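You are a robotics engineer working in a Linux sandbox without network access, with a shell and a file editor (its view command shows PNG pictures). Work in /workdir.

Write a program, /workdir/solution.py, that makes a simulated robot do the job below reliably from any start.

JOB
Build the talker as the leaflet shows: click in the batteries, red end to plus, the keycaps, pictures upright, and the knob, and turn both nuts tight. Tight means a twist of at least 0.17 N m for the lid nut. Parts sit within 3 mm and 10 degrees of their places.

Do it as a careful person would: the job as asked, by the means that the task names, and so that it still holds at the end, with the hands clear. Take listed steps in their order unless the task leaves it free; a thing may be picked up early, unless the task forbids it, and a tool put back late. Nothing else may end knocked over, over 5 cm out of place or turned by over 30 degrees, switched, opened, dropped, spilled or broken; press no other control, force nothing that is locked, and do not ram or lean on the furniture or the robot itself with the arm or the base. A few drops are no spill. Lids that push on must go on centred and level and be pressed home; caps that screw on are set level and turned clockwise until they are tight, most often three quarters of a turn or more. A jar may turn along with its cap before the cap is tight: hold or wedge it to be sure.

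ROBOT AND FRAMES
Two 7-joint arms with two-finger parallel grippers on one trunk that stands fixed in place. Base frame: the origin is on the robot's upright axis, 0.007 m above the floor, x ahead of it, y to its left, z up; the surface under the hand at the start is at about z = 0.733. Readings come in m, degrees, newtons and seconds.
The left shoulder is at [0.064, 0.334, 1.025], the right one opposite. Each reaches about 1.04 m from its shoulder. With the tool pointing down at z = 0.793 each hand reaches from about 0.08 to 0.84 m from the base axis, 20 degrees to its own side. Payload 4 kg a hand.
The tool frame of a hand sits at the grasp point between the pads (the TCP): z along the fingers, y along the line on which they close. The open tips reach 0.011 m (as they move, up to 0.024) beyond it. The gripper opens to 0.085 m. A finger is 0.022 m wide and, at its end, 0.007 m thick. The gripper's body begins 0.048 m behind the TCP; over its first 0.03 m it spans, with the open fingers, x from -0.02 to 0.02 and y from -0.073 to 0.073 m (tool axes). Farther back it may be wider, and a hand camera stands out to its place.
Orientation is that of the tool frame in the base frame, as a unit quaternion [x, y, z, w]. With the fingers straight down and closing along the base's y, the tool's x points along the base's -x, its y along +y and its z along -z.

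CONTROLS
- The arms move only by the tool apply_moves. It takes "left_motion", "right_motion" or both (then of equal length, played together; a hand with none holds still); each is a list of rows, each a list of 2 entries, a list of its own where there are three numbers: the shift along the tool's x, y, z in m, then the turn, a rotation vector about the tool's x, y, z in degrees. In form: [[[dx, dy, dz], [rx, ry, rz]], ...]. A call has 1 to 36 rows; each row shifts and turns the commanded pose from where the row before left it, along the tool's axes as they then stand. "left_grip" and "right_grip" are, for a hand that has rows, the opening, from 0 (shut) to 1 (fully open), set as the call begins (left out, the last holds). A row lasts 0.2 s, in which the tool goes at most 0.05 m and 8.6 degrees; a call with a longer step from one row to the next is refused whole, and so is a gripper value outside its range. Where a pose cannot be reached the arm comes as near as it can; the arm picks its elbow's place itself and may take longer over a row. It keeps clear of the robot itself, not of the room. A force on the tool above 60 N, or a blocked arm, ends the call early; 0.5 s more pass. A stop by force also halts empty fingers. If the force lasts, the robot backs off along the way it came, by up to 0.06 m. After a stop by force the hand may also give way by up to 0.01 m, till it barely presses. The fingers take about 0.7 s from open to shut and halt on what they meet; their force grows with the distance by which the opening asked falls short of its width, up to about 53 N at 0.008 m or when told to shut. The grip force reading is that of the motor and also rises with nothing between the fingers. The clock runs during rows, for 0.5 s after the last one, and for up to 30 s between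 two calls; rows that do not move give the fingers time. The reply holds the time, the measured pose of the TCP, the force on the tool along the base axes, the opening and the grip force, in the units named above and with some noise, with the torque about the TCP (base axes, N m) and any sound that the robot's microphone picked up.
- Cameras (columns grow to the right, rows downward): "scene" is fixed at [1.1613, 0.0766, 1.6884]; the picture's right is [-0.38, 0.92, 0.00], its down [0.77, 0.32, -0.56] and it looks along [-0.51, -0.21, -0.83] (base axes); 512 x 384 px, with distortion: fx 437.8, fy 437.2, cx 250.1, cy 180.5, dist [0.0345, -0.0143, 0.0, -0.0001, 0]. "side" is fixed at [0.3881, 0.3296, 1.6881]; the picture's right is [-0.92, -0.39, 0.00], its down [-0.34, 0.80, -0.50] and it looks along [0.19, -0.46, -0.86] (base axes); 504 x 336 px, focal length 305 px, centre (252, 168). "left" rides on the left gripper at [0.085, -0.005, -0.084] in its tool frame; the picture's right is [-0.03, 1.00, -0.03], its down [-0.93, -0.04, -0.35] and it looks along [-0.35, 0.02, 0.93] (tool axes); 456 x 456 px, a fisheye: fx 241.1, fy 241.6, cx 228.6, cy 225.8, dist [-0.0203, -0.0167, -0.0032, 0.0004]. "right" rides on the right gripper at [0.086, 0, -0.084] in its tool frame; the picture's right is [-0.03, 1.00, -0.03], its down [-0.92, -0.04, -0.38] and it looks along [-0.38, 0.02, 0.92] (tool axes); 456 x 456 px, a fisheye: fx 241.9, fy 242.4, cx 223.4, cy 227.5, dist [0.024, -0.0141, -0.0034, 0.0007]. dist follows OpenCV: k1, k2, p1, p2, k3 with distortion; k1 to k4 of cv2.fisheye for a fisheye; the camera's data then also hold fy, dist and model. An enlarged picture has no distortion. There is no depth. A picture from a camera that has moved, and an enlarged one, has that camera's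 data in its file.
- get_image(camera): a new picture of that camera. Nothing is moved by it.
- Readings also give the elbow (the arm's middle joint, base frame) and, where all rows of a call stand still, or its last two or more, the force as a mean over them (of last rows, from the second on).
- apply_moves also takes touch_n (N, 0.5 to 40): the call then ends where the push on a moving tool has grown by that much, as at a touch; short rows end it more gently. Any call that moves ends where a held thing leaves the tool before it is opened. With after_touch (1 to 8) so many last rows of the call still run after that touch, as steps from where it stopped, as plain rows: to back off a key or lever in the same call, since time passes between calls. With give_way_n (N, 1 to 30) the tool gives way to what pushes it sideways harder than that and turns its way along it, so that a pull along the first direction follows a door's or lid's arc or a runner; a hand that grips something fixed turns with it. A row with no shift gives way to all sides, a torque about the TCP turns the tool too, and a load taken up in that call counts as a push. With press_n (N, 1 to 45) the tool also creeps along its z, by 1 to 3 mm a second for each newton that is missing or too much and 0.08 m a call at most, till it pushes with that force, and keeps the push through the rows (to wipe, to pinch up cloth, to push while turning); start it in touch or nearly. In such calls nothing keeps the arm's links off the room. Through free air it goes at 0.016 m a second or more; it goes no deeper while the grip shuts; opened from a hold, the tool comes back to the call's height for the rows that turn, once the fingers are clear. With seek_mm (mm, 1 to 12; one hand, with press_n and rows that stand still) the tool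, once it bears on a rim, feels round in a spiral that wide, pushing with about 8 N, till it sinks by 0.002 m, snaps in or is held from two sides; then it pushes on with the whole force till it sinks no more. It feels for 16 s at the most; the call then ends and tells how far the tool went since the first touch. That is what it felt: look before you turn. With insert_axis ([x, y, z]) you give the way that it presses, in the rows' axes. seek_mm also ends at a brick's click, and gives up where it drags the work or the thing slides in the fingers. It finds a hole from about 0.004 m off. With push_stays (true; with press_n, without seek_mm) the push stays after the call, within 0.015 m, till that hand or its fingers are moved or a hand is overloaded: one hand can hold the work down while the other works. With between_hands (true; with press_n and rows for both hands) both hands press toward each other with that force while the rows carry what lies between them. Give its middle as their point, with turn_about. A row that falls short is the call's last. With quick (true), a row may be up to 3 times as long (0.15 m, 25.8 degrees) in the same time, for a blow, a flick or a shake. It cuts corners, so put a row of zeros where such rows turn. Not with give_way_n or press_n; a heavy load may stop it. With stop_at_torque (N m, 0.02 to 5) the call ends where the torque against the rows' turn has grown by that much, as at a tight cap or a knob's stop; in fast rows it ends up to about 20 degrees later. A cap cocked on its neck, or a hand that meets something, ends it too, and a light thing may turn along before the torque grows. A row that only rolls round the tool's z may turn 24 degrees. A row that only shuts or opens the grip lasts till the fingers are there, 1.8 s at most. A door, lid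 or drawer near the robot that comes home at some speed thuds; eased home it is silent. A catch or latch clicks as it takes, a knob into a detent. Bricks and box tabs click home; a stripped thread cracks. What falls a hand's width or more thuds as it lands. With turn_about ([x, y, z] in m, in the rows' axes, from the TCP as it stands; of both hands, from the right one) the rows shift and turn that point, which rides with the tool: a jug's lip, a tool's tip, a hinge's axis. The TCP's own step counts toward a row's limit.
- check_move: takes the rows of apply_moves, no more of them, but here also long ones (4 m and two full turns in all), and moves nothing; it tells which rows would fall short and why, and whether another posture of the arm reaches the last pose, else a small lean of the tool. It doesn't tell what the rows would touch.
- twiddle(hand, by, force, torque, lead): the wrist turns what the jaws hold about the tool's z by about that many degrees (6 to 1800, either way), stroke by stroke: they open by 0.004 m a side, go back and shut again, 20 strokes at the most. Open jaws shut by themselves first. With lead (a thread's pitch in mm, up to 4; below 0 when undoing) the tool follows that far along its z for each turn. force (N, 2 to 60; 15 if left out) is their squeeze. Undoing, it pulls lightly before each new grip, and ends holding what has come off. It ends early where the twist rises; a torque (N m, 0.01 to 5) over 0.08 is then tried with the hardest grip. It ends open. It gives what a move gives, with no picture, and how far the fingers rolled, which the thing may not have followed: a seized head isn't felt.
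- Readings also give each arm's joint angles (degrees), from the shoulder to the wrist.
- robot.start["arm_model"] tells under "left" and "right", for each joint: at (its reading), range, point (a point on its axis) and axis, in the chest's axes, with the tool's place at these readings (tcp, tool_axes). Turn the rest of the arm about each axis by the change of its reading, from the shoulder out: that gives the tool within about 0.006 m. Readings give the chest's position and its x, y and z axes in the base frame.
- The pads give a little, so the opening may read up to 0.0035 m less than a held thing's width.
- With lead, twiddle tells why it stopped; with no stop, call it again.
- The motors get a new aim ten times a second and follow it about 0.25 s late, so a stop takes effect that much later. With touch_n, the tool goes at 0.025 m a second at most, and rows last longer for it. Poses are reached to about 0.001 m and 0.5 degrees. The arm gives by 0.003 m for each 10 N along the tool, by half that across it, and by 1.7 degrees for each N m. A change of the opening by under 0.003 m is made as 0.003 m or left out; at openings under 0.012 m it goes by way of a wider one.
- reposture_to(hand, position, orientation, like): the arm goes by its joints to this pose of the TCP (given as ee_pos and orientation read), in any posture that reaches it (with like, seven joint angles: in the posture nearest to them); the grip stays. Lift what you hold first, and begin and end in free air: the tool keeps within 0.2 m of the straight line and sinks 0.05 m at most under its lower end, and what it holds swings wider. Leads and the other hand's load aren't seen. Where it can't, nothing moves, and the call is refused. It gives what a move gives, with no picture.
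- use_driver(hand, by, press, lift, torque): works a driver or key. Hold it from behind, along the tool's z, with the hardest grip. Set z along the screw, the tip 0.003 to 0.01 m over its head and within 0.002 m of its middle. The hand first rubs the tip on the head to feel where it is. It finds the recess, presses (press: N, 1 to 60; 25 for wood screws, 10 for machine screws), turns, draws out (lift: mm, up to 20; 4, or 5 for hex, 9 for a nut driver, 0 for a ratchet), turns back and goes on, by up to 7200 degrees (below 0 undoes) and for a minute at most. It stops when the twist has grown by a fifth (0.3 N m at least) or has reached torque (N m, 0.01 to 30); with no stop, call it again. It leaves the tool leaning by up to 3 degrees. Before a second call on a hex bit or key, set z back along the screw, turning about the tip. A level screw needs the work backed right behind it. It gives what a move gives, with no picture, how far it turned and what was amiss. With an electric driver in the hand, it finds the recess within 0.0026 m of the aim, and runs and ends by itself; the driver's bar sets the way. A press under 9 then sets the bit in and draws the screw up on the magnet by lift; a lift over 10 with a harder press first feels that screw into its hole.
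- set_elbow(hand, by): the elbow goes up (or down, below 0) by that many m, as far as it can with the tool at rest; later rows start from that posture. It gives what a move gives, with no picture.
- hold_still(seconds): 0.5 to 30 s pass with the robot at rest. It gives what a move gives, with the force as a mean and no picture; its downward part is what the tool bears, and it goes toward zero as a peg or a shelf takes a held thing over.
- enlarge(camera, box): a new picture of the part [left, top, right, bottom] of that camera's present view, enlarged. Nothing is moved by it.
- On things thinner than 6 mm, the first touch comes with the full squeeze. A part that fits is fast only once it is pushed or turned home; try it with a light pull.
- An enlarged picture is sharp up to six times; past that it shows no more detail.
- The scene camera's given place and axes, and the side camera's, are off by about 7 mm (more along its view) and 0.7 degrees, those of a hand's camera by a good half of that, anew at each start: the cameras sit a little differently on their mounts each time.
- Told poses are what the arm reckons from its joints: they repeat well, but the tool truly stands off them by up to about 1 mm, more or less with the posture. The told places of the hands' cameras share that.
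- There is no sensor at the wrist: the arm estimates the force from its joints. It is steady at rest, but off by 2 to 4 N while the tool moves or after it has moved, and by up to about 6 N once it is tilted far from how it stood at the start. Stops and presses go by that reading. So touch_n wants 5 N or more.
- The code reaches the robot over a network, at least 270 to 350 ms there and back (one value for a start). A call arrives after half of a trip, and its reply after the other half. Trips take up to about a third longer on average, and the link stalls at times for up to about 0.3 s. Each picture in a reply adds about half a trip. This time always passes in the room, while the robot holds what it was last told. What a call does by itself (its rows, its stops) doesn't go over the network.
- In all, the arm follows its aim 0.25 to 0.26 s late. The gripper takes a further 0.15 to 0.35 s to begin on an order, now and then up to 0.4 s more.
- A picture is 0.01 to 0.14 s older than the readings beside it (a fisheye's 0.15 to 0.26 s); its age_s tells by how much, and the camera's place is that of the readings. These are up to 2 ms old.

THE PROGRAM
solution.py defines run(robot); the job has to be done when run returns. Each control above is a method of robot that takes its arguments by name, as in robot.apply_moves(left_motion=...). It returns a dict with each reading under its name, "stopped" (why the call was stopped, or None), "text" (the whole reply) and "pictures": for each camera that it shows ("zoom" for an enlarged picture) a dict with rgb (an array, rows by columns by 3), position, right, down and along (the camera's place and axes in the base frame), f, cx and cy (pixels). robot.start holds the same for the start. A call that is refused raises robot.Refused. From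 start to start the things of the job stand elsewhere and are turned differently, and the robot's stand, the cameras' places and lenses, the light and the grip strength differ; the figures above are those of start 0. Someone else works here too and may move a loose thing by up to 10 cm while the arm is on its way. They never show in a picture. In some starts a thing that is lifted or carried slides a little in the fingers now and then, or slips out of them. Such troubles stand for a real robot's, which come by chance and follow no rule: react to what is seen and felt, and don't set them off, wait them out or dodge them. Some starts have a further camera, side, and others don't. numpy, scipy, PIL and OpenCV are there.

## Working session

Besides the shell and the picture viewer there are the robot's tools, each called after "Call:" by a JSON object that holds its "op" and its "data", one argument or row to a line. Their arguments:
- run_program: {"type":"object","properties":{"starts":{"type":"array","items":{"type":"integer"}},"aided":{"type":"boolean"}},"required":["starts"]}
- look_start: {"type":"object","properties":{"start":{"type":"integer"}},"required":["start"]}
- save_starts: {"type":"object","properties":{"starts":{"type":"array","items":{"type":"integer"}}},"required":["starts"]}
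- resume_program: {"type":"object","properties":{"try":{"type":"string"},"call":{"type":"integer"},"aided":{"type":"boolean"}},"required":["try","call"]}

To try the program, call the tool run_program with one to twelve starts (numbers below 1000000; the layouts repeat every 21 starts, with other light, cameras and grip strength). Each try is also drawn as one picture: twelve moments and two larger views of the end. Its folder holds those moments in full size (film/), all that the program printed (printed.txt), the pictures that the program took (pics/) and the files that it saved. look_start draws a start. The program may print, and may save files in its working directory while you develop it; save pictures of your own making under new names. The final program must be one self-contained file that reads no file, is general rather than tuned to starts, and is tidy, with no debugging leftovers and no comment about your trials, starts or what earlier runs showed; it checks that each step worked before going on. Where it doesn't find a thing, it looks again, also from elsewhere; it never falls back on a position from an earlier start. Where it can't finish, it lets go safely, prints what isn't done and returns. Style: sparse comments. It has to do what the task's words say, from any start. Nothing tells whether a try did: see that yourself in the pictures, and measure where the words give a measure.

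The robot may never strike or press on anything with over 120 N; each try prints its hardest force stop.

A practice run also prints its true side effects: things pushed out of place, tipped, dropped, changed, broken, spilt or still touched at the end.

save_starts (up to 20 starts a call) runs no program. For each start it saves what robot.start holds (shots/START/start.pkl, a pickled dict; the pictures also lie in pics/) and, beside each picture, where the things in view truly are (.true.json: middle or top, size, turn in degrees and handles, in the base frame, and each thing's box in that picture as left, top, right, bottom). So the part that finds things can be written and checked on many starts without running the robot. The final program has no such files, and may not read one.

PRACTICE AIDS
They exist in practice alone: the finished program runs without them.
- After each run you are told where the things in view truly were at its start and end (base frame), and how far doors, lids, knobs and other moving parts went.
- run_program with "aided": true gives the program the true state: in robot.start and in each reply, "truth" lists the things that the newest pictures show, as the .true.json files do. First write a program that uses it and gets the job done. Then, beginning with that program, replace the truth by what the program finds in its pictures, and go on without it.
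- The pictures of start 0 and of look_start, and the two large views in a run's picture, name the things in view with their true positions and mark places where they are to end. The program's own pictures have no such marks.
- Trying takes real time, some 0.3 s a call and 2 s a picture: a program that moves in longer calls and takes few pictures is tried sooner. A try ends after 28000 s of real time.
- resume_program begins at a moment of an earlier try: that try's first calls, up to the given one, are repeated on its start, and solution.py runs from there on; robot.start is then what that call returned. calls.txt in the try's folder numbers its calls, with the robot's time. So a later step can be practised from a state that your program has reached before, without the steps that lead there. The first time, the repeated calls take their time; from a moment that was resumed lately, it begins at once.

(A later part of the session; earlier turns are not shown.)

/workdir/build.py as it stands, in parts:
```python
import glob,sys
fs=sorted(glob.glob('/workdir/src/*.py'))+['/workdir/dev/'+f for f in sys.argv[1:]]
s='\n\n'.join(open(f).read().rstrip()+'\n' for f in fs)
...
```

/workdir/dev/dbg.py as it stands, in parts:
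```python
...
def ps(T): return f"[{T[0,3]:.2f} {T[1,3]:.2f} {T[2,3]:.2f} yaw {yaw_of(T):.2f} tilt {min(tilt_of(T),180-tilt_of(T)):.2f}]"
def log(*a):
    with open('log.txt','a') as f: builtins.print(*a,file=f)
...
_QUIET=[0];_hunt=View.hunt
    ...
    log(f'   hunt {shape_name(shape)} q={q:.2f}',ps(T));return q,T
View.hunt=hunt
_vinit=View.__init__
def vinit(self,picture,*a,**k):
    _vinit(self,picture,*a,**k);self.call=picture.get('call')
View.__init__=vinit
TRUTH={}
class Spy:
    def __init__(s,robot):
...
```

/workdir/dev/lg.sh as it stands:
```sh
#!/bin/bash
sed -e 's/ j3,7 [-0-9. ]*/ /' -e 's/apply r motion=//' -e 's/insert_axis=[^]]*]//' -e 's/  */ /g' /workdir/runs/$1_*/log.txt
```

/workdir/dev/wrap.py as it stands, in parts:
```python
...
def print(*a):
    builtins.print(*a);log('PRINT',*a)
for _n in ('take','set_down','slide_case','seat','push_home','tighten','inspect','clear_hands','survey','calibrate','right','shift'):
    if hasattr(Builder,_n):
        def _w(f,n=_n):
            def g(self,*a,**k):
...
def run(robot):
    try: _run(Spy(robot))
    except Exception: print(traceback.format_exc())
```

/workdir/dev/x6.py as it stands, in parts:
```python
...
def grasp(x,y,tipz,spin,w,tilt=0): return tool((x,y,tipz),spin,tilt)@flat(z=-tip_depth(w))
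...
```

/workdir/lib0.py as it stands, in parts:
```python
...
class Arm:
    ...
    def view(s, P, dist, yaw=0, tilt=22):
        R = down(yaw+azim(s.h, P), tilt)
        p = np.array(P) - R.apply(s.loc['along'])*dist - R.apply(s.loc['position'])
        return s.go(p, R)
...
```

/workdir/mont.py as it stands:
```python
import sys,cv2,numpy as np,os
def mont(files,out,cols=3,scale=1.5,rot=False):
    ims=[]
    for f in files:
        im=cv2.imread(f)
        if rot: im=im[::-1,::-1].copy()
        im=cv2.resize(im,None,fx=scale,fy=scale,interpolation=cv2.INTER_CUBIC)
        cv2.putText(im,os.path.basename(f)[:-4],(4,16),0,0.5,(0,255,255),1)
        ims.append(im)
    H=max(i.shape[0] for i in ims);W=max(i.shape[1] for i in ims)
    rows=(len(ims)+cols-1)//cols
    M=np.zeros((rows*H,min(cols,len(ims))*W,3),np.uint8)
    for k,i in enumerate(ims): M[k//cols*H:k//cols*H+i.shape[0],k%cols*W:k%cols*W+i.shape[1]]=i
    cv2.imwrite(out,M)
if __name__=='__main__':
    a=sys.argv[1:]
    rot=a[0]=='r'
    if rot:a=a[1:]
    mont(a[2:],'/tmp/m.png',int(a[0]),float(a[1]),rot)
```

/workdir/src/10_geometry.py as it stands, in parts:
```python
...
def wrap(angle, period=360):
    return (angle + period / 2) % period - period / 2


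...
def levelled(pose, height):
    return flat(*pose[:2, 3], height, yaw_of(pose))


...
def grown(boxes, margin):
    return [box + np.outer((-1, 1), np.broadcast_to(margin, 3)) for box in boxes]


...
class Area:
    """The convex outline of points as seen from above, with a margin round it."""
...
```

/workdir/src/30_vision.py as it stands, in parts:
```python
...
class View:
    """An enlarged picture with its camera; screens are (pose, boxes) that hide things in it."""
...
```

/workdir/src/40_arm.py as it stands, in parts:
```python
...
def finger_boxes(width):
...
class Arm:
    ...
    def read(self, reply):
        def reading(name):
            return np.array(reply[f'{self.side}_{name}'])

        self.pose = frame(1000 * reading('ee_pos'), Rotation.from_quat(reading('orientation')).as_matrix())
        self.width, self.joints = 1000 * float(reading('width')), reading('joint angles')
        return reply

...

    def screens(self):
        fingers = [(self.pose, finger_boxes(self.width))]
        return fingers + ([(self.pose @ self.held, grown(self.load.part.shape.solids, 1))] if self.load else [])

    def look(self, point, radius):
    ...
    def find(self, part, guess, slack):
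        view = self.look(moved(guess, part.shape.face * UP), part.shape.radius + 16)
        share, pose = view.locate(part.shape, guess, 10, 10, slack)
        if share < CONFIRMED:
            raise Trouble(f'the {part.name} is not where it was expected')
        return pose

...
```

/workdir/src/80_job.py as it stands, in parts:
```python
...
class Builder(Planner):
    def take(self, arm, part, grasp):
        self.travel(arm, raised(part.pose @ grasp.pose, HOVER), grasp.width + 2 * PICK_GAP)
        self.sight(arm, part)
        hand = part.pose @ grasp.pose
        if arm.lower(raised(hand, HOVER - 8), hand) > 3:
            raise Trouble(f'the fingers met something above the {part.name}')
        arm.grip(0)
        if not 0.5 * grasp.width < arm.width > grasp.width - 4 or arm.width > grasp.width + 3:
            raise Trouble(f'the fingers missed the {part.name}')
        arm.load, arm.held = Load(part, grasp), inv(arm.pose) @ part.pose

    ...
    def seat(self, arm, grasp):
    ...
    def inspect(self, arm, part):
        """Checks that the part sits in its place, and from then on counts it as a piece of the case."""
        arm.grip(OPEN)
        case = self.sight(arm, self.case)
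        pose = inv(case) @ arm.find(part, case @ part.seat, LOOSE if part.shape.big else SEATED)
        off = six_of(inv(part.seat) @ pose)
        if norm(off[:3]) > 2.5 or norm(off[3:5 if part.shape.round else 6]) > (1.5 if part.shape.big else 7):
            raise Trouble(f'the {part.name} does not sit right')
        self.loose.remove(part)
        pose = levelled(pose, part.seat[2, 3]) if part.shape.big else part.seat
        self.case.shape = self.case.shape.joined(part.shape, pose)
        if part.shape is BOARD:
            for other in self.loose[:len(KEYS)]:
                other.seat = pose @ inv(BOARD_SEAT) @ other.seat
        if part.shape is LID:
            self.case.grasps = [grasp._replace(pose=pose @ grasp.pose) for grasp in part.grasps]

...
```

```bash
cd /workdir; dev/lg.sh 025 | cut -c1-210 | head -120
```

```text
## calibrate call 2
3 9.4 (7) repos r [510.00 -300.00 1170.10 yaw -0.22 tilt 22.01] F [-0.8, -0.4, -1.6] M [-0.01, -0.27, -0.04] w 85.2 0.0 
4 18.3 (12) repos l [509.70 210.20 1170.00 yaw -0.07 tilt 22.01] F [1.0, 0.7, -0.7] M [0.04, 0.19, -0.1] w 85.2 0.0 
 hunt CASE q=0.60 [668.44 -196.72 740.06 yaw -106.76 tilt 0.00]
 fit1 CASE q=0.54 [670.53 -196.45 731.09 yaw -107.77 tilt 0.50] d [ 4.97 -1.4 15.02 -0.24 -0.44 -1. ]
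 fit2 CASE q=0.56 [670.44 -196.60 732.03 yaw -107.68 tilt 0.73] d [ 4.17 -0.89 11.97 -0.39 -0.61 -0.92]
 fit3 CASE q=0.56 [670.27 -196.48 731.58 yaw -107.75 tilt 0.63] d [ 3.13 -0.54 7.52 -0.44 -0.44 -0.99]
 fit4 CASE q=0.61 [669.94 -197.00 734.03 yaw -107.42 tilt 0.94] d [ 2.75 -0.14 5.97 -0.41 -0.85 -0.66]
 fit5 CASE q=0.61 [669.98 -197.03 734.49 yaw -107.43 tilt 0.98] d [ 1.8 0.45 2.43 -0.28 -0.94 -0.67]
 fit6 CASE q=0.62 [668.93 -197.13 738.24 yaw -106.98 tilt 0.73] d [ 1.22 0.03 2.17 0.15 -0.71 -0.22]
 fit7 CASE q=0.61 [668.34 -197.31 739.68 yaw -106.84 tilt 1.02] d [ 0.6 0.07 -0.38 0.3 -0.97 -0.07]
 fit8 CASE q=0.56 [667.63 -196.96 743.31 yaw -107.24 tilt 0.79] d [-0.51 -0.15 -0.75 -0.26 -0.74 -0.48]
 fit9 CASE q=0.55 [667.40 -196.94 744.73 yaw -107.42 tilt 0.83] d [-1.43 0.17 -3.33 -0.27 -0.79 -0.66]
 fit10 CASE q=0.57 [667.33 -197.15 746.66 yaw -107.60 tilt 0.88] d [-2.17 0.72 -5.4 0.13 -0.87 -0.84]
 fit11 CASE q=0.57 [667.21 -197.09 748.63 yaw -107.87 tilt 0.67] d [-3.17 1.14 -7.43 -0.03 -0.66 -1.1 ]
 fit12 CASE q=0.57 [667.15 -197.08 748.88 yaw -107.82 tilt 0.71] d [ -4.13 1.64 -11.19 -0.06 -0.7 -1.06]
 fit13 CASE q=0.56 [667.06 -197.15 749.41 yaw -107.85 tilt 0.71] d [ -5.01 2.13 -14.66 -0.12 -0.7 -1.09]
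 hunt CASE q=0.69 [666.62 -188.56 739.49 yaw -107.42 tilt 0.00]
 fit14 CASE q=0.68 [670.72 -201.05 724.93 yaw -107.93 tilt 0.40] d [-4.98 -2.39 9.43 -0.05 -0.39 -0.51]
 fit15 CASE q=0.68 [671.56 -202.65 723.23 yaw -108.18 tilt 0.77] d [-1.09 0.56 3.73 -0.42 -0.65 -0.76]
 fit16 CASE q=0.70 [668.55 -195.54 730.85 yaw -107.99 tilt 0.41] d [-4.36 -2.76 7.36 0.35 -0.21 -0.57]
 fit17 CASE q=0.72 [668.19 -194.18 732.33 yaw -108.00 tilt 0.31] d [-2.95 -1.84 4.83 0.23 -0.21 -0.58]
 fit18 CASE q=0.72 [667.64 -192.81 733.99 yaw -107.91 tilt 0.23] d [-1.48 -1.11 2.49 0.22 -0.05 -0.49]
 fit19 CASE q=0.72 [666.80 -190.41 736.68 yaw -107.83 tilt 0.22] d [-0.91 -0.95 1.18 0.18 0.12 -0.41]
 fit20 CASE q=0.73 [667.81 -192.34 734.54 yaw -107.74 tilt 0.10] d [ 3.25 2.27 -4.95 -0.09 0.03 -0.31]
 fit21 CASE q=0.65 [665.22 -186.32 741.66 yaw -107.68 tilt 0.63] d [ 0.89 -0.33 -1.84 0.04 0.63 -0.26]
 fit22 CASE q=0.64 [665.09 -185.62 742.30 yaw -107.78 tilt 0.57] d [ 2.87 1.01 -5.2 -0.01 0.57 -0.36]
 fit23 CASE q=0.65 [665.02 -179.92 746.47 yaw -108.23 tilt 0.80] d [ 0.06 0.91 -5.03 -0.66 -0.46 -0.81]
 fit24 CASE q=0.70 [663.07 -172.18 753.90 yaw -107.93 tilt 0.83] d [-4.13 -1.6 -1.59 -0.64 -0.53 -0.51]
 fit25 CASE q=0.71 [664.48 -181.77 746.27 yaw -107.99 tilt 0.60] d [ 7.22 4.29 -13.23 -0.56 0.22 -0.56]
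 fit26 CASE q=0.66 [662.48 -174.75 753.58 yaw -108.02 tilt 0.49] d [ 3.73 1.95 -9.92 -0.47 0.15 -0.6 ]
7 42.9 (47) 10 [339.50 -270.50 959.70 yaw 0.11 tilt 0.11] F [-0.9, 0.0, -1.0] M [-0.02, -0.07, 0.12] w 85.2 0.1 
8 46.8 (49) apply l motion=15 grip=1.0 [593.50 -123.60 1007.70 yaw -40.52 tilt 14.87] F [-0.8, 0.6, 0.4] M [-0.03, 0.08, -0.1] w 85.2 0.0 
 fit27 CASE q=0.90 [673.78 -195.06 735.08 yaw -108.03 tilt 0.10] d [ 0.77 6.51 0.55 -0. 0. -0.29]
 fit28 CASE q=0.51 [674.26 -196.23 715.29 yaw -107.98 tilt 0.38] d [-0.62 -1.83 4.21 -0.02 0.33 0.05]
 fit29 CASE q=0.46 [673.79 -194.82 718.58 yaw -108.06 tilt 0.53] d [-1.54 -2.28 3.49 -0.36 0.22 -0.03]
 fit30 CASE q=0.55 [674.73 -197.47 720.98 yaw -107.97 tilt 1.01] d [ 0.94 -0.12 1.9 -0.05 0.97 0.06]
 fit31 CASE q=0.57 [672.98 -192.19 724.38 yaw -107.95 tilt 0.60] d [-3.27 -2.98 1.29 -0.46 -0.24 0.08]
 fit32 CASE q=0.65 [676.27 -194.55 728.77 yaw -107.94 tilt 0.54] d [-1.78 1.32 1.69 -0.15 0.44 0.09]
 fit33 CASE q=0.90 [673.78 -195.15 735.33 yaw -107.98 tilt 0.64] d [-0.18 -0.43 4.25 -0.41 0.36 0.05]
 fit34 CASE q=0.90 [673.78 -195.15 735.33 yaw -107.98 tilt 0.64] d [ 0.09 0.02 0.25 -0.41 0.36 0.05]
 fit35 CASE q=0.90 [673.76 -195.15 735.36 yaw -107.97 tilt 0.66] d [ 0.36 0.45 -3.72 -0.42 0.38 0.06]
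 fit36 CASE q=0.62 [672.03 -191.30 743.93 yaw -108.05 tilt 0.85] d [-2.51 -1.95 0.84 -0.7 0.26 -0.01]
 fit37 CASE q=0.56 [670.93 -194.55 744.08 yaw -108.06 tilt 0.92] d [ 1.19 -1.55 -3. -0.81 0.14 -0.03]
 fit38 CASE q=0.47 [668.67 -192.81 752.55 yaw -108.33 tilt 1.77] d [ 0.49 -3.8 1.46 -1.59 -0.56 -0.31]
 fit39 CASE q=0.48 [668.10 -192.34 754.30 yaw -108.08 tilt 1.30] d [ 0.49 -4.05 -0.79 -1.2 0.08 -0.05]
 fit40 CASE q=0.43 [667.79 -192.45 755.97 yaw -108.03 tilt 1.42] d [ 0.96 -3.86 -3.12 -1.31 -0.27 -0.01]
10 53.7 (57) apply l motion=11 grip=1.0 [668.00 -71.90 895.60 yaw -100.17 tilt 41.85] F [-0.3, -0.1, 0.5] M [0.16, 0.09, -0.03] w 85.2 0.1 
 fit41 CASE q=0.82 [674.96 -192.41 735.07 yaw -108.03 tilt 0.01] d [-2.97 0.28 -0.26 0. 0.01 -0.05]
 fit42 CASE q=0.86 [674.78 -192.27 735.72 yaw -107.88 tilt 0.69] d [-1.6 -0.75 4.65 0.11 0.67 0.14]
 fit43 CASE q=0.85 [674.77 -192.27 735.73 yaw -107.88 tilt 0.70] d [-0.08 -0.22 0.66 0.12 0.68 0.14]
 fit44 CASE q=0.85 [674.78 -192.27 735.73 yaw -107.89 tilt 0.69] d [ 1.43 0.32 -3.34 0.11 0.67 0.14]
12 57.7 (61) apply l motion=8 grip=1.0 [568.10 -99.50 913.30 yaw -115.39 tilt 7.73] F [-0.9, 0.4, -0.2] M [0.0, 0.08, -0.07] w 85.2 0.1 
 fit45 CASE q=0.84 [674.23 -193.60 736.70 yaw -108.23 tilt 0.01] d [ 1.43 -0.12 0.98 0. 0.01 -0.34]
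 fit46 CASE q=0.86 [674.23 -193.90 736.50 yaw -108.03 tilt 0.62] d [ 0.53 -1.89 3.8 0.2 0.58 0.2 ]
 fit47 CASE q=0.86 [674.23 -193.90 736.49 yaw -108.02 tilt 0.62] d [ 0.29 0.1 -0.21 0.2 0.58 0.21]
 fit48 CASE q=0.73 [674.05 -193.51 737.18 yaw -108.17 tilt 0.42] d [-0.25 1.78 -3.52 -0.1 0.4 0.06]
14 64.1 (66) apply l motion=21 grip=1.0 [571.60 -107.50 914.70 yaw 29.61 tilt 7.78] F [-0.1, -0.5, 0.1] M [0.27, 0.09, -0.12] w 85.2 0.1 
 fit49 CASE q=0.70 [674.52 -192.82 739.84 yaw -107.87 tilt 0.00] d [-1.12 -0.07 3.35 -0. -0. 0.15]
 fit50 CASE q=0.71 [674.53 -192.81 738.06 yaw -108.01 tilt 1.48] d [-1.59 -1.16 2.22 1.46 -0.27 -0.14]
 fit51 CASE q=0.70 [674.50 -192.66 740.40 yaw -107.92 tilt 0.38] d [-0.15 -0.06 0.57 -0.37 -0.1 -0.05]
 fit52 CASE q=0.70 [674.49 -192.65 740.44 yaw -107.93 tilt 0.39] d [ 1.43 1.1 -3.4 -0.37 -0.1 -0.05]
16 69.4 (71) apply l motion=16 [339.30 270.40 960.50 yaw 0.23 tilt 0.26] F [-0.2, 0.2, -1.3] M [0.06, 0.02, -0.05] w 85.2 0.1 
17 72.8 (73) 13 grip=1.0 [662.20 -189.10 1005.80 yaw 12.72 tilt 14.80] F [-1.1, -0.7, -2.3] M [-0.01, -0.22, -0.02] w 85.2 0.0 
 fit53 CASE q=0.61 [673.41 -194.33 730.59 yaw -108.03 tilt 0.05] d [ 0.57 -1.76 -1.65 0. 0. 0.14]
 fit54 CASE q=0.30 [669.95 -194.97 710.79 yaw -107.93 tilt 0.88] d [-0.38 -0.46 4.2 -0.16 0.84 0.1 ]
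 fit55 CASE q=0.37 [671.54 -197.79 711.70 yaw -107.83 tilt 1.01] d [ 2.15 1.48 1.11 0.5 -0.87 0.2 ]
 fit56 CASE q=0.44 [672.21 -195.33 719.11 yaw -108.03 tilt 0.40] d [-0.06 0.93 4.51 0.07 -0.4 -0. ]
 fit57 CASE q=0.48 [672.57 -195.50 719.63 yaw -108.05 tilt 0.32] d [ 0.35 0.88 1.04 -0.32 -0.17 -0.02]
 fit58 CASE q=0.52 [672.84 -193.70 725.49 yaw -108.14 tilt 0.77] d [-1.11 0.15 2.9 -0.21 0.73 -0.11]
 fit59 CASE q=0.65 [673.26 -194.57 730.87 yaw -107.96 tilt 0.99] d [-0.06 0.37 4.28 0.57 0.76 0.07]
 fit60 CASE q=0.65 [673.29 -194.48 730.87 yaw -108.02 tilt 0.66] d [ 0.18 -0.07 0.27 0.29 0.54 0. ]
 fit61 CASE q=0.92 [672.43 -195.21 736.32 yaw -108.03 tilt 0.23] d [ 1.48 -1.09 1.73 -0.14 -0.23 -0. ]
 fit62 CASE q=0.92 [672.43 -195.21 736.32 yaw -108.03 tilt 0.24] d [ 1.83 -1.53 -2.27 -0.14 -0.24 -0. ]
 fit63 CASE q=0.58 [672.59 -193.00 742.89 yaw -107.98 tilt 0.61] d [ 0.02 -2.51 0.3 -0.12 0.58 0.05]
 fit64 CASE q=0.62 [672.89 -191.90 744.96 yaw -108.07 tilt 0.02] d [-0.77 -3. -1.63 -0.03 -0.04 -0.04]
 fit65 CASE q=0.42 [672.31 -192.91 751.03 yaw -108.05 tilt 0.22] d [ 0.72 -3.68 0.44 0.02 -0.24 -0.02]
 fit66 CASE q=0.41 [671.57 -193.58 755.63 yaw -108.05 tilt 0.44] d [ 1.92 -4.61 1.05 -0.39 -0.3 -0.02]
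19 79.9 (81) 11 grip=1.0 [634.20 -295.60 899.00 yaw 72.51 tilt 42.09] F [-1.0, -1.3, -0.3] M [0.1, -0.2, -0.14] w 85.2 0.1 
 fit67 CASE q=0.89 [674.79 -198.98 734.60 yaw -108.06 tilt 0.01] d [ 2.85 3.41 -1.72 0. -0.01 -0.03]
 fit68 CASE q=0.88 [674.76 -198.97 734.67 yaw -108.07 tilt 0.21] d [ 1.36 -0.15 4.07 0.14 -0.14 -0.01]
 fit69 CASE q=0.89 [674.76 -198.97 734.67 yaw -108.08 tilt 0.21] d [-0. -0.03 0.07 0.15 -0.14 -0.02]
 fit70 CASE q=0.89 [674.76 -198.97 734.67 yaw -108.07 tilt 0.21] d [-1.36 0.09 -3.93 0.14 -0.14 -0.01]
21 84.0 (85) 8 grip=1.0 [668.80 -201.80 910.40 yaw 87.08 tilt 8.12] F [-1.4, -1.1, -1.1] M [0.05, -0.33, -0.02] w 85.2 0.0 
 fit71 CASE q=0.89 [675.56 -197.66 736.57 yaw -107.99 tilt 0.00] d [-1.49 0.36 1.89 0. 0. 0.09]
 fit72 CASE q=0.89 [675.50 -197.64 736.56 yaw -107.97 tilt 0.29] d [-0.97 -0.42 4. 0.28 0.03 0.01]
 fit73 CASE q=0.89 [675.51 -197.64 736.56 yaw -107.97 tilt 0.28] d [-0. -0.06 -0. 0.27 0.03 0.01]
 fit74 CASE q=0.89 [675.51 -197.64 736.56 yaw -107.97 tilt 0.29] d [ 0.97 0.3 -4. 0.28 0.03 0.01]
23 90.8 (91) 21 grip=1.0 [677.90 -191.50 912.30 yaw -57.82 tilt 7.90] F [-2.5, -0.2, -2.1] M [-0.01, -0.35, 0.08] w 85.2 0.0 
 fit75 CASE q=0.89 [674.77 -192.25 736.51 yaw -107.99 tilt 0.01] d [-4.9 -2.36 -0.05 -0.01 -0.01 -0.02]
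 fit76 CASE q=0.89 [674.78 -192.20 736.41 yaw -107.96 tilt 0.47] d [ 0.63 0.87 3.9 -0.42 -0.2 0.02]
 fit77 CASE q=0.89 [674.79 -192.20 736.41 yaw -107.96 tilt 0.48] d [-0.06 0.01 -0.1 -0.42 -0.2 0.02]
 fit78 CASE q=0.89 [674.78 -192.20 736.41 yaw -107.96 tilt 0.48] d [-0.73 -0.88 -4.11 -0.43 -0.2 0.02]
## survey call 24
25 96.1 (96) 13 grip=0.0 [509.90 -300.50 1169.80 yaw 0.24 tilt 22.01] F [-1.4, 0.5, -2.6] M [-0.15, -0.33, -0.14] w 0.0 42.5 
scan 1 (106)
39 105.9 (107) 10 [339.70 -269.80 959.70 yaw 0.11 tilt 0.26] F [-0.1, -0.5, -1.0] M [0.18, 0.07, 0.11] w 0.0 42.8 
40 109.1 (110) apply l motion=12 grip=0.0 [510.30 209.90 1170.60 yaw 0.10 tilt 21.68] F [0.3, -0.3, -1.0] M [0.24, 0.18, -0.16] w 0.0 42.8 
scan 2 (120)
 hunt BOARD q=0.94 [801.43 -568.87 732.29 yaw 164.08 tilt 0.00]
 hunt LID q=0.98 [754.90 46.32 732.28 yaw -112.65 tilt 0.00]
 hunt CELL q=0.78 [438.78 -450.67 739.58 yaw -72.10 tilt 0.00]
 hunt CELL q=0.65 [473.51 -589.35 739.90 yaw -31.25 tilt 0.00]
 hunt CELL q=0.00 [608.13 141.97 739.49 yaw -145.03 tilt 0.00]
 hunt SPEAKER q=1.00 [820.24 -252.50 732.61 yaw -12.72 tilt 0.00]
 hunt more q=0.86 [594.69 -457.41 732.74 yaw 33.64 tilt 0.00]
 hunt drink q=0.93 [600.48 -642.50 733.62 yaw -2.94 tilt 0.00]
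 hunt eat q=0.92 [619.95 123.09 733.06 yaw -138.50 tilt 0.00]
 hunt yes q=0.94 [567.06 -556.03 733.49 yaw 134.58 tilt 0.00]
 hunt no q=0.87 [529.41 -73.67 733.03 yaw -59.51 tilt 0.00]
 hunt help q=0.51 [1003.95 -352.31 732.76 yaw 60.50 tilt 0.00]
 hunt help q=0.87 [611.91 295.37 732.49 yaw 81.71 tilt 0.00]
 hunt NUT q=0.95 [764.36 -366.91 732.73 yaw 0.48 tilt 0.00]
 hunt NUT q=0.90 [520.03 -162.27 733.01 yaw 103.09 tilt 0.00]
 hunt KNOB q=0.95 [427.20 -547.81 732.56 yaw 12.86 tilt 0.00]
#### advance battery call 53
## take right battery spin0 tilt0 w14.1 call 53
54 148.9 (173) apply l motion=11 [339.50 270.20 960.50 yaw 0.11 tilt 0.11] F [-0.8, -0.9, -0.9] M [0.22, -0.06, 0.07] w 0.0 42.8 
55 152.2 (175) 12 grip=0.307 [438.60 -450.80 804.50 yaw -72.02 tilt 0.26] F [-0.1, -1.1, -1.0] M [0.07, 0.05, 0.06] w 26.1 0.0 
 fit79 CELL q=0.92 [439.17 -449.71 739.91 yaw -72.50 tilt 0.00] d [-0.8 0.66 0.11 0. 0. -0.4 ]
```

```bash
cd /workdir; dev/lg.sh 025 | cut -c1-210 | sed -n 121,160p; dev/lg.sh 025 | grep -E "fit[0-9]+ CELL|PRINT" | cut -c1-150 | head -40; cd runs/025_start0; python3 ../../mont.py 4 0.8 $(ls fit079* fit08[0-6]*)
```

```text
57 155.4 (178) apply r touch_n=8 motion=2 [439.20 -449.20 759.20 yaw -72.43 tilt 0.26] F [-0.7, -0.3, -1.2] M [-0.03, -0.11, 0.04] w 26.1 0.0 
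58 157.0 (179) 1 grip=0.0 [439.20 -449.90 759.70 yaw -72.43 tilt 0.26] F [-0.6, -0.6, -0.9] M [0.0, -0.1, 0.03] w 14.1 52.4 
59 158.1 (180) 1 [439.60 -450.00 780.60 yaw -72.34 tilt 0.26] F [-0.8, -1.0, -1.1] M [0.18, -0.14, -0.01] w 14.1 53.0 
## seat right spin0 tilt0 w14.1 call 59
60 161.9 (184) 15 [738.40 -185.90 806.30 yaw -107.50 tilt 0.32] F [-2.1, -1.0, -1.0] M [0.04, -0.26, 0.06] w 14.1 52.3 
 fit80 CELL q=0.00 [728.17 -193.56 786.34 yaw -100.79 tilt 0.55] d [10.56 -7.66 0. 0. -0. 6.78]
PRINT Trying again: the battery is not where it was expected
## clear_hands call 61
62 163.6 (186) 1 grip=0.0 [738.40 -186.20 806.30 yaw -107.50 tilt 0.32] F [-2.2, -1.0, -0.8] M [0.02, -0.26, 0.06] w 14.1 52.5 
63 164.9 (187) 2 [738.60 -185.70 832.20 yaw -107.50 tilt 0.32] F [-0.3, 1.2, -1.8] M [-0.15, 0.04, -0.01] w 14.1 52.8 
## set_down right spin0 tilt0 w14.1 call 63
64 169.0 (191) 15 [459.90 -440.50 785.00 yaw -17.83 tilt 0.11] F [-0.2, -0.3, -1.9] M [0.02, 0.05, 0.09] w 14.1 52.4 
 fit81 CELL q=0.00 [475.85 -432.93 765.19 yaw -13.70 tilt 0.36] d [13.01 11.96 0. -0. 0. 4.19]
66 171.6 (194) apply r touch_n=8 motion=2 [459.80 -440.40 759.40 yaw -17.36 tilt 0.11] F [-1.6, 0.5, -1.2] M [-0.01, -0.26, 0.04] w 14.1 52.5 
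67 173.0 (195) 1 grip=0.307 [460.00 -440.40 759.60 yaw -17.36 tilt 0.11] F [-1.7, 0.3, -0.9] M [0.01, -0.29, 0.05] w 26.1 0.0 
68 174.2 (196) 2 [460.40 -440.40 805.30 yaw -17.36 tilt 0.11] F [-0.1, -0.5, -1.7] M [0.06, 0.04, -0.03] w 26.1 0.0 
## survey call 68
69 178.6 (199) 15 grip=0.0 [510.30 -299.70 1170.00 yaw -0.27 tilt 21.79] F [-0.5, -0.5, -0.8] M [-0.03, -0.27, -0.13] w 0.0 40.4 
scan 3 (209)
83 188.4 (211) 11 [340.10 -270.80 959.70 yaw 0.00 tilt 0.00] F [-0.9, 0.6, -0.7] M [-0.15, -0.26, 0.01] w 0.0 39.9 
84 191.7 (213) apply l motion=12 grip=0.0 [510.60 210.10 1170.00 yaw 0.24 tilt 21.90] F [0.1, -0.3, -0.7] M [0.1, 0.11, -0.15] w 0.0 42.3 
scan 4 (223)
#### advance battery call 97
## shift battery call 97
## take right battery spin270 tilt0 w49.7 call 97
98 203.2 (228) apply l motion=11 [339.30 269.70 959.40 yaw 0.23 tilt 0.16] F [0.0, 0.1, -0.1] M [0.17, 0.1, 0.0] w 0.0 42.3 
99 208.5 (232) 18 grip=0.726 [473.90 -589.90 801.40 yaw -121.02 tilt 0.11] F [-0.9, 0.2, -2.2] M [-0.15, -0.09, -0.07] w 62.1 0.1 
 fit82 CELL q=0.81 [471.36 -593.78 739.83 yaw -31.31 tilt 0.00] d [ 0.72 -4.63 0.03 -0. 0. -0.21]
101 211.9 (235) apply r touch_n=8 motion=2 [471.80 -594.40 756.10 yaw -121.02 tilt 0.11] F [-1.6, -0.4, -1.0] M [0.04, -0.19, 0.03] w 62.1 0.1 
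102 214.0 (236) 1 grip=0.0 [471.70 -594.40 756.20 yaw -121.02 tilt 0.11] F [-1.7, -0.5, -1.0] M [0.05, -0.23, 0.06] w 50.1 52.0 
103 215.0 (237) 1 [472.40 -594.30 776.40 yaw -121.02 tilt 0.11] F [-0.6, -0.4, -0.8] M [-0.04, -0.01, -0.01] w 50.1 52.9 
## set_down right spin270 tilt0 w49.7 call 103
104 219.7 (242) 19 [580.80 -380.00 780.60 yaw 12.29 tilt 0.23] F [-1.2, -1.2, -2.1] M [0.08, -0.16, 0.04] w 50.1 52.2 
 fit83 CELL q=0.00 [571.75 -381.67 764.21 yaw 95.31 tilt 0.34] d [ 0.95 8.82 0. 0. -0. -6.69]
106 222.2 (244) apply r touch_n=8 motion=2 [580.30 -379.70 756.30 yaw 12.29 tilt 0.16] F [-0.8, -0.6, 0.2] M [0.09, -0.09, 0.1] w 50.1 52.3 
107 223.6 (245) 1 grip=0.731 [580.30 -379.70 756.20 yaw 12.74 tilt 0.16] F [-0.9, -0.7, -0.8] M [0.13, -0.09, 0.07] w 62.7 0.0 
108 224.9 (246) 2 [581.00 -380.30 801.60 yaw 12.74 tilt 0.26] F [-1.5, -0.5, -1.3] M [0.01, -0.23, 0.03] w 62.7 0.1 
#### advance battery call 108
## take right battery spin180 tilt0 w14.1 call 108
109 228.7 (249) 14 grip=0.307 [579.70 -380.00 805.00 yaw -77.66 tilt 0.26] F [-0.6, -0.5, -1.6] M [0.1, -0.01, -0.01] w 26.7 0.0 
 fit79 CELL q=0.92 [439.17 -449.71 739.91 yaw -72.50 tilt 0.00] d [-0.8 0.66 0.11 0. 0. -0.4 ]
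 fit80 CELL q=0.00 [728.17 -193.56 786.34 yaw -100.79 tilt 0.55] d [10.56 -7.66 0. 0. -0. 6.78]
PRINT Trying again: the battery is not where it was expected
 fit81 CELL q=0.00 [475.85 -432.93 765.19 yaw -13.70 tilt 0.36] d [13.01 11.96 0. -0. 0. 4.19]
 fit82 CELL q=0.81 [471.36 -593.78 739.83 yaw -31.31 tilt 0.00] d [ 0.72 -4.63 0.03 -0. 0. -0.21]
 fit83 CELL q=0.00 [571.75 -381.67 764.21 yaw 95.31 tilt 0.34] d [ 0.95 8.82 0. 0. -0. -6.69]
 fit84 CELL q=0.89 [580.80 -379.07 739.71 yaw 102.64 tilt 0.00] d [ 0.73 -0.98 -0.09 0. -0. 0.33]
 fit85 CELL q=0.00 [737.05 -195.66 785.66 yaw -110.75 tilt 0.22] d [ 9.29 1.09 0. -0. 0. -3.22]
PRINT Trying again: the battery is not where it was expected
 fit86 CELL q=0.00 [595.25 -373.04 764.60 yaw 168.02 tilt 0.33] d [-12.13 -11.24 0. -0. -0. 5.08]
 fit87 CELL q=0.95 [580.57 -379.78 740.32 yaw 162.33 tilt 0.00] d [-0. -0.56 0.52 -0. -0. -0.57]
 fit88 CELL q=0.00 [732.93 -193.99 785.30 yaw -98.62 tilt 0.23] d [ 8.4 -3.63 -0. -0. 0. 9.11]
PRINT Trying again: the battery is not where it was expected
 fit89 CELL q=0.00 [592.81 -335.40 764.28 yaw -154.44 tilt 0.16] d [ 6.34 -6.05 0. -0. 0. 13.22]
 fit90 CELL q=0.95 [599.79 -339.90 740.28 yaw -167.43 tilt 0.00] d [-0.28 0.51 0.48 0. -0. 0.37]
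 fit91 CELL q=0.00 [734.62 -193.99 785.92 yaw -102.68 tilt 0.27] d [ 7.65 -2.07 0. 0. 0. 5.08]
PRINT Trying again: the battery is not where it was expected
 fit92 CELL q=0.00 [592.86 -335.06 764.49 yaw -157.77 tilt 0.11] d [ 5.8 -6.97 0. -0. 0. 10. ]
 fit93 CELL q=0.94 [599.71 -339.78 740.08 yaw -167.63 tilt 0.00] d [-0.15 -0.02 0.28 0. -0. 0.34]
 fit94 CELL q=0.00 [733.53 -193.45 786.08 yaw -100.08 tilt 0.17] d [ 7.55 -3.36 0. -0. -0. 7.5 ]
PRINT Trying again: the battery is not where it was expected
 fit95 CELL q=0.00 [590.75 -333.86 765.50 yaw -156.71 tilt 0.16] d [ 7.67 -8.01 0. 0. -0. 10.81]
 fit96 CELL q=0.92 [599.73 -339.94 739.87 yaw -167.84 tilt 0.00] d [-0.45 0.43 0.07 0. -0. 0.31]
 fit97 CELL q=0.00 [737.03 -195.84 784.80 yaw -111.20 tilt 0.11] d [ 9.28 1.39 0. -0. 0. -3.31]
PRINT Trying again: the battery is not where it was expected
 fit98 CELL q=0.00 [593.53 -334.53 765.24 yaw -156.23 tilt 0.57] d [ 5.29 -6.37 -0. -0. 0. 11.61]
 fit99 CELL q=0.89 [599.72 -340.13 739.87 yaw -167.56 tilt 0.00] d [-0.52 -0.19 0.07 0. 0. -1.55]
 fit100 CELL q=0.00 [630.04 -361.96 764.21 yaw -138.63 tilt 0.06] d [-6.3 8.48 0. -0. -0. -0.72]
 fit101 CELL q=0.91 [620.09 -360.79 740.04 yaw -137.28 tilt 0.00] d [ 0.46 0.64 0.24 0. -0. 0.42]
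 fit102 CELL q=0.00 [744.95 -175.69 785.26 yaw -107.83 tilt 0.24] d [-12.8 2.36 0. 0. -0. 0.08]
PRINT Trying again: the battery is not where it was expected
 fit103 CELL q=0.00 [622.03 -348.86 764.36 yaw -167.38 tilt 0.23] d [ -4.08 -11. 0. 0. -0. 0.08]
 fit104 CELL q=0.98 [620.37 -360.17 740.11 yaw -167.23 tilt 0.00] d [-0.55 -0.08 0.31 -0. -0. -0.71]
 fit105 CELL q=0.00 [734.40 -194.17 787.23 yaw -101.83 tilt 0.54] d [ 7.67 -1.89 0. -0. 0. 5.81]
PRINT Trying again: the battery is not where it was expected
 fit106 CELL q=0.00 [620.28 -327.31 765.86 yaw -165.99 tilt 0.41] d [ -3.22 -12.02 -0. -0. 0. 1.69]
 fit107 CELL q=0.94 [620.40 -339.47 740.11 yaw -167.44 tilt 0.00] d [-0.83 0.15 0.31 0. -0. 0.21]
 fit108 CELL q=0.00 [733.20 -193.13 786.25 yaw -100.11 tilt 0.33] d [ 7.83 -2.61 0. 0. -0. 7.5 ]
PRINT Trying again: the battery is not where it was expected
 fit109 CELL q=0.00 [619.76 -328.93 764.43 yaw -168.56 tilt 0.26] d [ -2.18 -10.47 0. 0. 0. -0.89]
```

View /tmp/m.png

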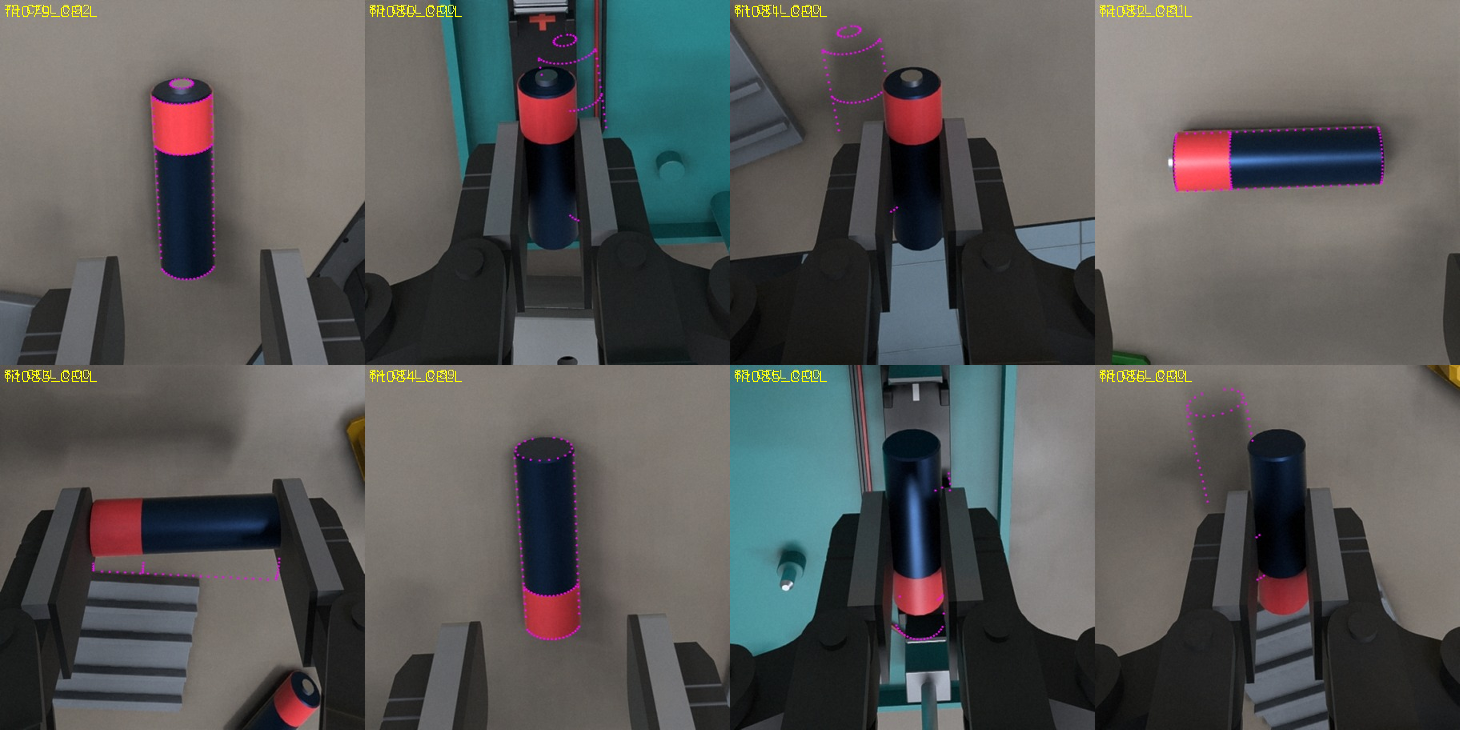

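```bash
cd /workdir; python3 - <<'EOF'
import re
def sub(f,a,b,n=1):
    s=open(f).read();assert s.count(a)>=1,(f,a);open(f,'w').write(s.replace(a,b) if n==0 else s.replace(a,b,n))
sub('src/40_arm.py','''    def screens(self):
        fingers = [(self.pose, finger_boxes(self.width))]
        return fingers + ([(self.pose @ self.held, grown(self.load.part.shape.solids, 1))] if self.load else [])
''','''    def screens(self):
        return [(self.pose, finger_boxes(self.width))]
''')
sub('src/40_arm.py','''part.shape.radius + 16)
''','''part.shape.radius + 16)
        if self.load and self.load.part is not part:
            view.screens.append((self.pose @ self.held, grown(self.load.part.shape.solids, 1)))
''')
sub('src/80_job.py','if not 0.5 * grasp.width < arm.width > grasp.width - 4 or arm.width > grasp.width + 3:','if not max(grasp.width - 4, 1) < arm.width < grasp.width + 3:')
sub('dev/dbg.py','View.hunt=hunt\n','''View.hunt=hunt
_gauge=View.gauge
def gauge(self,shape,*a):
    _QUIET[0]=1;q,T=_gauge(self,shape,*a);_QUIET[0]=0
    log(f'   gauge q={q:.2f}',ps(T));return q,T
View.gauge=gauge
''')
sub('dev/wrap.py',"builtins.print(*a);log('PRINT',*a)","""builtins.print(*a);log('PRINT',*a)
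    _TR.append(a)
    if len(_TR)>=MAXTR: raise RuntimeError('dev abort')
_TR=[];MAXTR=3""")
sub('dev/wrap.py',"except Exception: print(traceback.format_exc())","except Exception: builtins.print(traceback.format_exc()[-900:])")
EOF
cat > dev/ed.py <<'EOF'
def sub(f,a,b,n=1):
    f=f if '/' in f else __import__('glob').glob(f'/workdir/src/{f}*')[0]
    s=open(f).read();assert s.count(a)>=1,(f,a);assert n==0 or s.count(a)==1,('many',f,a);open(f,'w').write(s.replace(a,b))
EOF
cat > dev/mkresume.py <<'EOF'
# usage: mkresume.py RUN CALL  -> dev/resume.py
import sys,glob
d=glob.glob(f'/workdir/runs/{int(sys.argv[1]):03d}_*')[0]
open('/workdir/dev/resume.py','w').write(f'''
def _cal(self):
    st=pickle.load(open('{d}/state_{int(sys.argv[2]):04d}.pkl','rb'))
    self.height,self.clutter,self.first_yaw,self.case.pose=st['height'],st['clutter'],st['first_yaw'],st['case']
    for k in('ground','airspace'):
        a=Area.__new__(Area);a.sides=st[k];setattr(self,k,a)
    for a,m in zip(self.arms,st['mounts']): a.mount_error=m
    for pose in st['fitted']: self.count_in(self.loose[0],pose)
    for p,q in zip(self.loose,st['loose']): p.pose,p.seat=q['pose'],q['seat']
    s=Builder.survey
    def once(self): Builder.survey=s
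    Builder.survey=once
Builder.calibrate=_cal
''')
EOF
python3 - <<'EOF'
import sys;sys.path.insert(0,'/workdir/dev')
from ed import sub
sub('80','''        self.loose.remove(part)
        pose = levelled(pose, part.seat[2, 3]) if part.shape.big else part.seat
''','''        self.count_in(part, levelled(pose, part.seat[2, 3]) if part.shape.big else part.seat)

    def count_in(self, part, pose):
        """From here on the part is a piece of the case."""
        self.loose.remove(part)
''')
sub('80','''        """Checks that the part sits in its place, and from then on counts it as a piece of the case."""
''','')
EOF
python3 build.py dbg.py wrap.py
```

```text
1507 lines
```

Call:
{"op": "run_program", "data": {
  "starts": [0],
  "aided": true
}}

```text
start 0: the program ran to its end; ended at 723 s after 377 calls; force stops 0; side effects: none; picture: runs/026_start0/film.png
truly, at the start (base frame, m): talker case middle [0.677, -0.195, 0.755], turned -108.0 degrees; speaker middle [0.821, -0.253, 0.744], turned 25.0 degrees; switch board middle [0.802, -0.57, 0.743], turned 164.0 degrees; talker lid middle [0.757, 0.046, 0.752], turned -113.0 degrees; battery middle [0.472, -0.594, 0.74], turned -32.0 degrees; battery middle [0.44, -0.451, 0.74], turned -73.0 degrees; more keycap middle [0.595, -0.458, 0.741], turned 34.0 degrees; drink keycap middle [0.601, -0.643, 0.741], turned -3.0 degrees; eat keycap middle [0.622, 0.123, 0.741], turned -138.0 degrees; yes keycap middle [0.567, -0.557, 0.741], turned 134.0 degrees; no keycap middle [0.531, -0.074, 0.741], turned -60.0 degrees; help keycap middle [0.613, 0.295, 0.741], turned 82.0 degrees; lid nut middle [0.521, -0.163, 0.739], turned -37.0 degrees; lid nut middle [0.765, -0.367, 0.739],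 turned 1.0 degrees; volume knob middle [0.427, -0.547, 0.742], turned -79.0 degrees; battery rest middle [0.49, -0.366, 0.737], turned -86.0 degrees
truly, at the end (base frame, m): talker case middle [0.673, -0.191, 0.755], turned -109.0 degrees; speaker middle [0.754, -0.135, 0.75], turned 60.0 degrees; switch board middle [0.644, -0.182, 0.755], turned -108.0 degrees; talker lid middle [0.673, -0.191, 0.765], turned -108.0 degrees; battery middle [0.737, -0.184, 0.75], turned -109.0 degrees; more keycap middle [0.685, -0.138, 0.765], turned -109.0 degrees; drink keycap middle [0.668, -0.19, 0.765], turned -108.0 degrees; eat keycap middle [0.651, -0.241, 0.765], turned -106.0 degrees; yes keycap middle [0.638, -0.123, 0.765], turned -108.0 degrees; no keycap middle [0.621, -0.174, 0.765], turned -108.0 degrees; help keycap middle [0.604, -0.225, 0.765], turned -109.0 degrees; lid nut middle [0.521, -0.163, 0.739], turned -37.0 degrees; lid nut middle [0.765, -0.367, 0.739], turned 1.0 degrees; volume knob middle [0.427, -0.547, 0.742], turned -79.0 degrees; battery rest middle [0.49, -0.366, 0.737], turned -86.0 degrees; leaflet middle [0.974, -0.285, 0.866], turned -99.0 degrees
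Trying again: the right hand did not arrive: stopped in row 6 (right hand): the held thing left the tool; the commanded pose is now the measured one
Trying again: the case is not where it was expected
Trying again: the lid is not where it was expected
   self.sight(arm, part)
    ~~~~~~~~~~^^^^^^^^^^^
  File "solution.py", line 1068, in sight
    pose = arm.find(part, part.pose, LYING)
  File "solution.py", line 807, in find
    raise Trouble(f'the {part.name} is not where it was expected')
<run_path>.Trouble: the lid is not where it was expected

During handling of the above exception, another exception occurred:

Traceback (most recent call last):
  File "solution.py", line 1506, in run
    try: _run(Spy(robot))
         ~~~~^^^^^^^^^^^^
  File "solution.py", line 1392, in run
    builder.build(robot.Refused)
    ~~~~~~~~~~~~~^^^^^^^^^^^^^^^
  File "solution.py", line 1381, in build
    print(f'Trying again: {trouble}')
    ~~~~~^^^^^^^^^^^^^^^^^^^^^^^^^^^^
  File "solution.py", line 1480, in print
    if len(_TR)>=MAXTR: raise RuntimeError('dev abort')
                        ^^^^^^^^^^^^^^^^^^^^^^^^^^^^^^^
RuntimeError: dev abort
```

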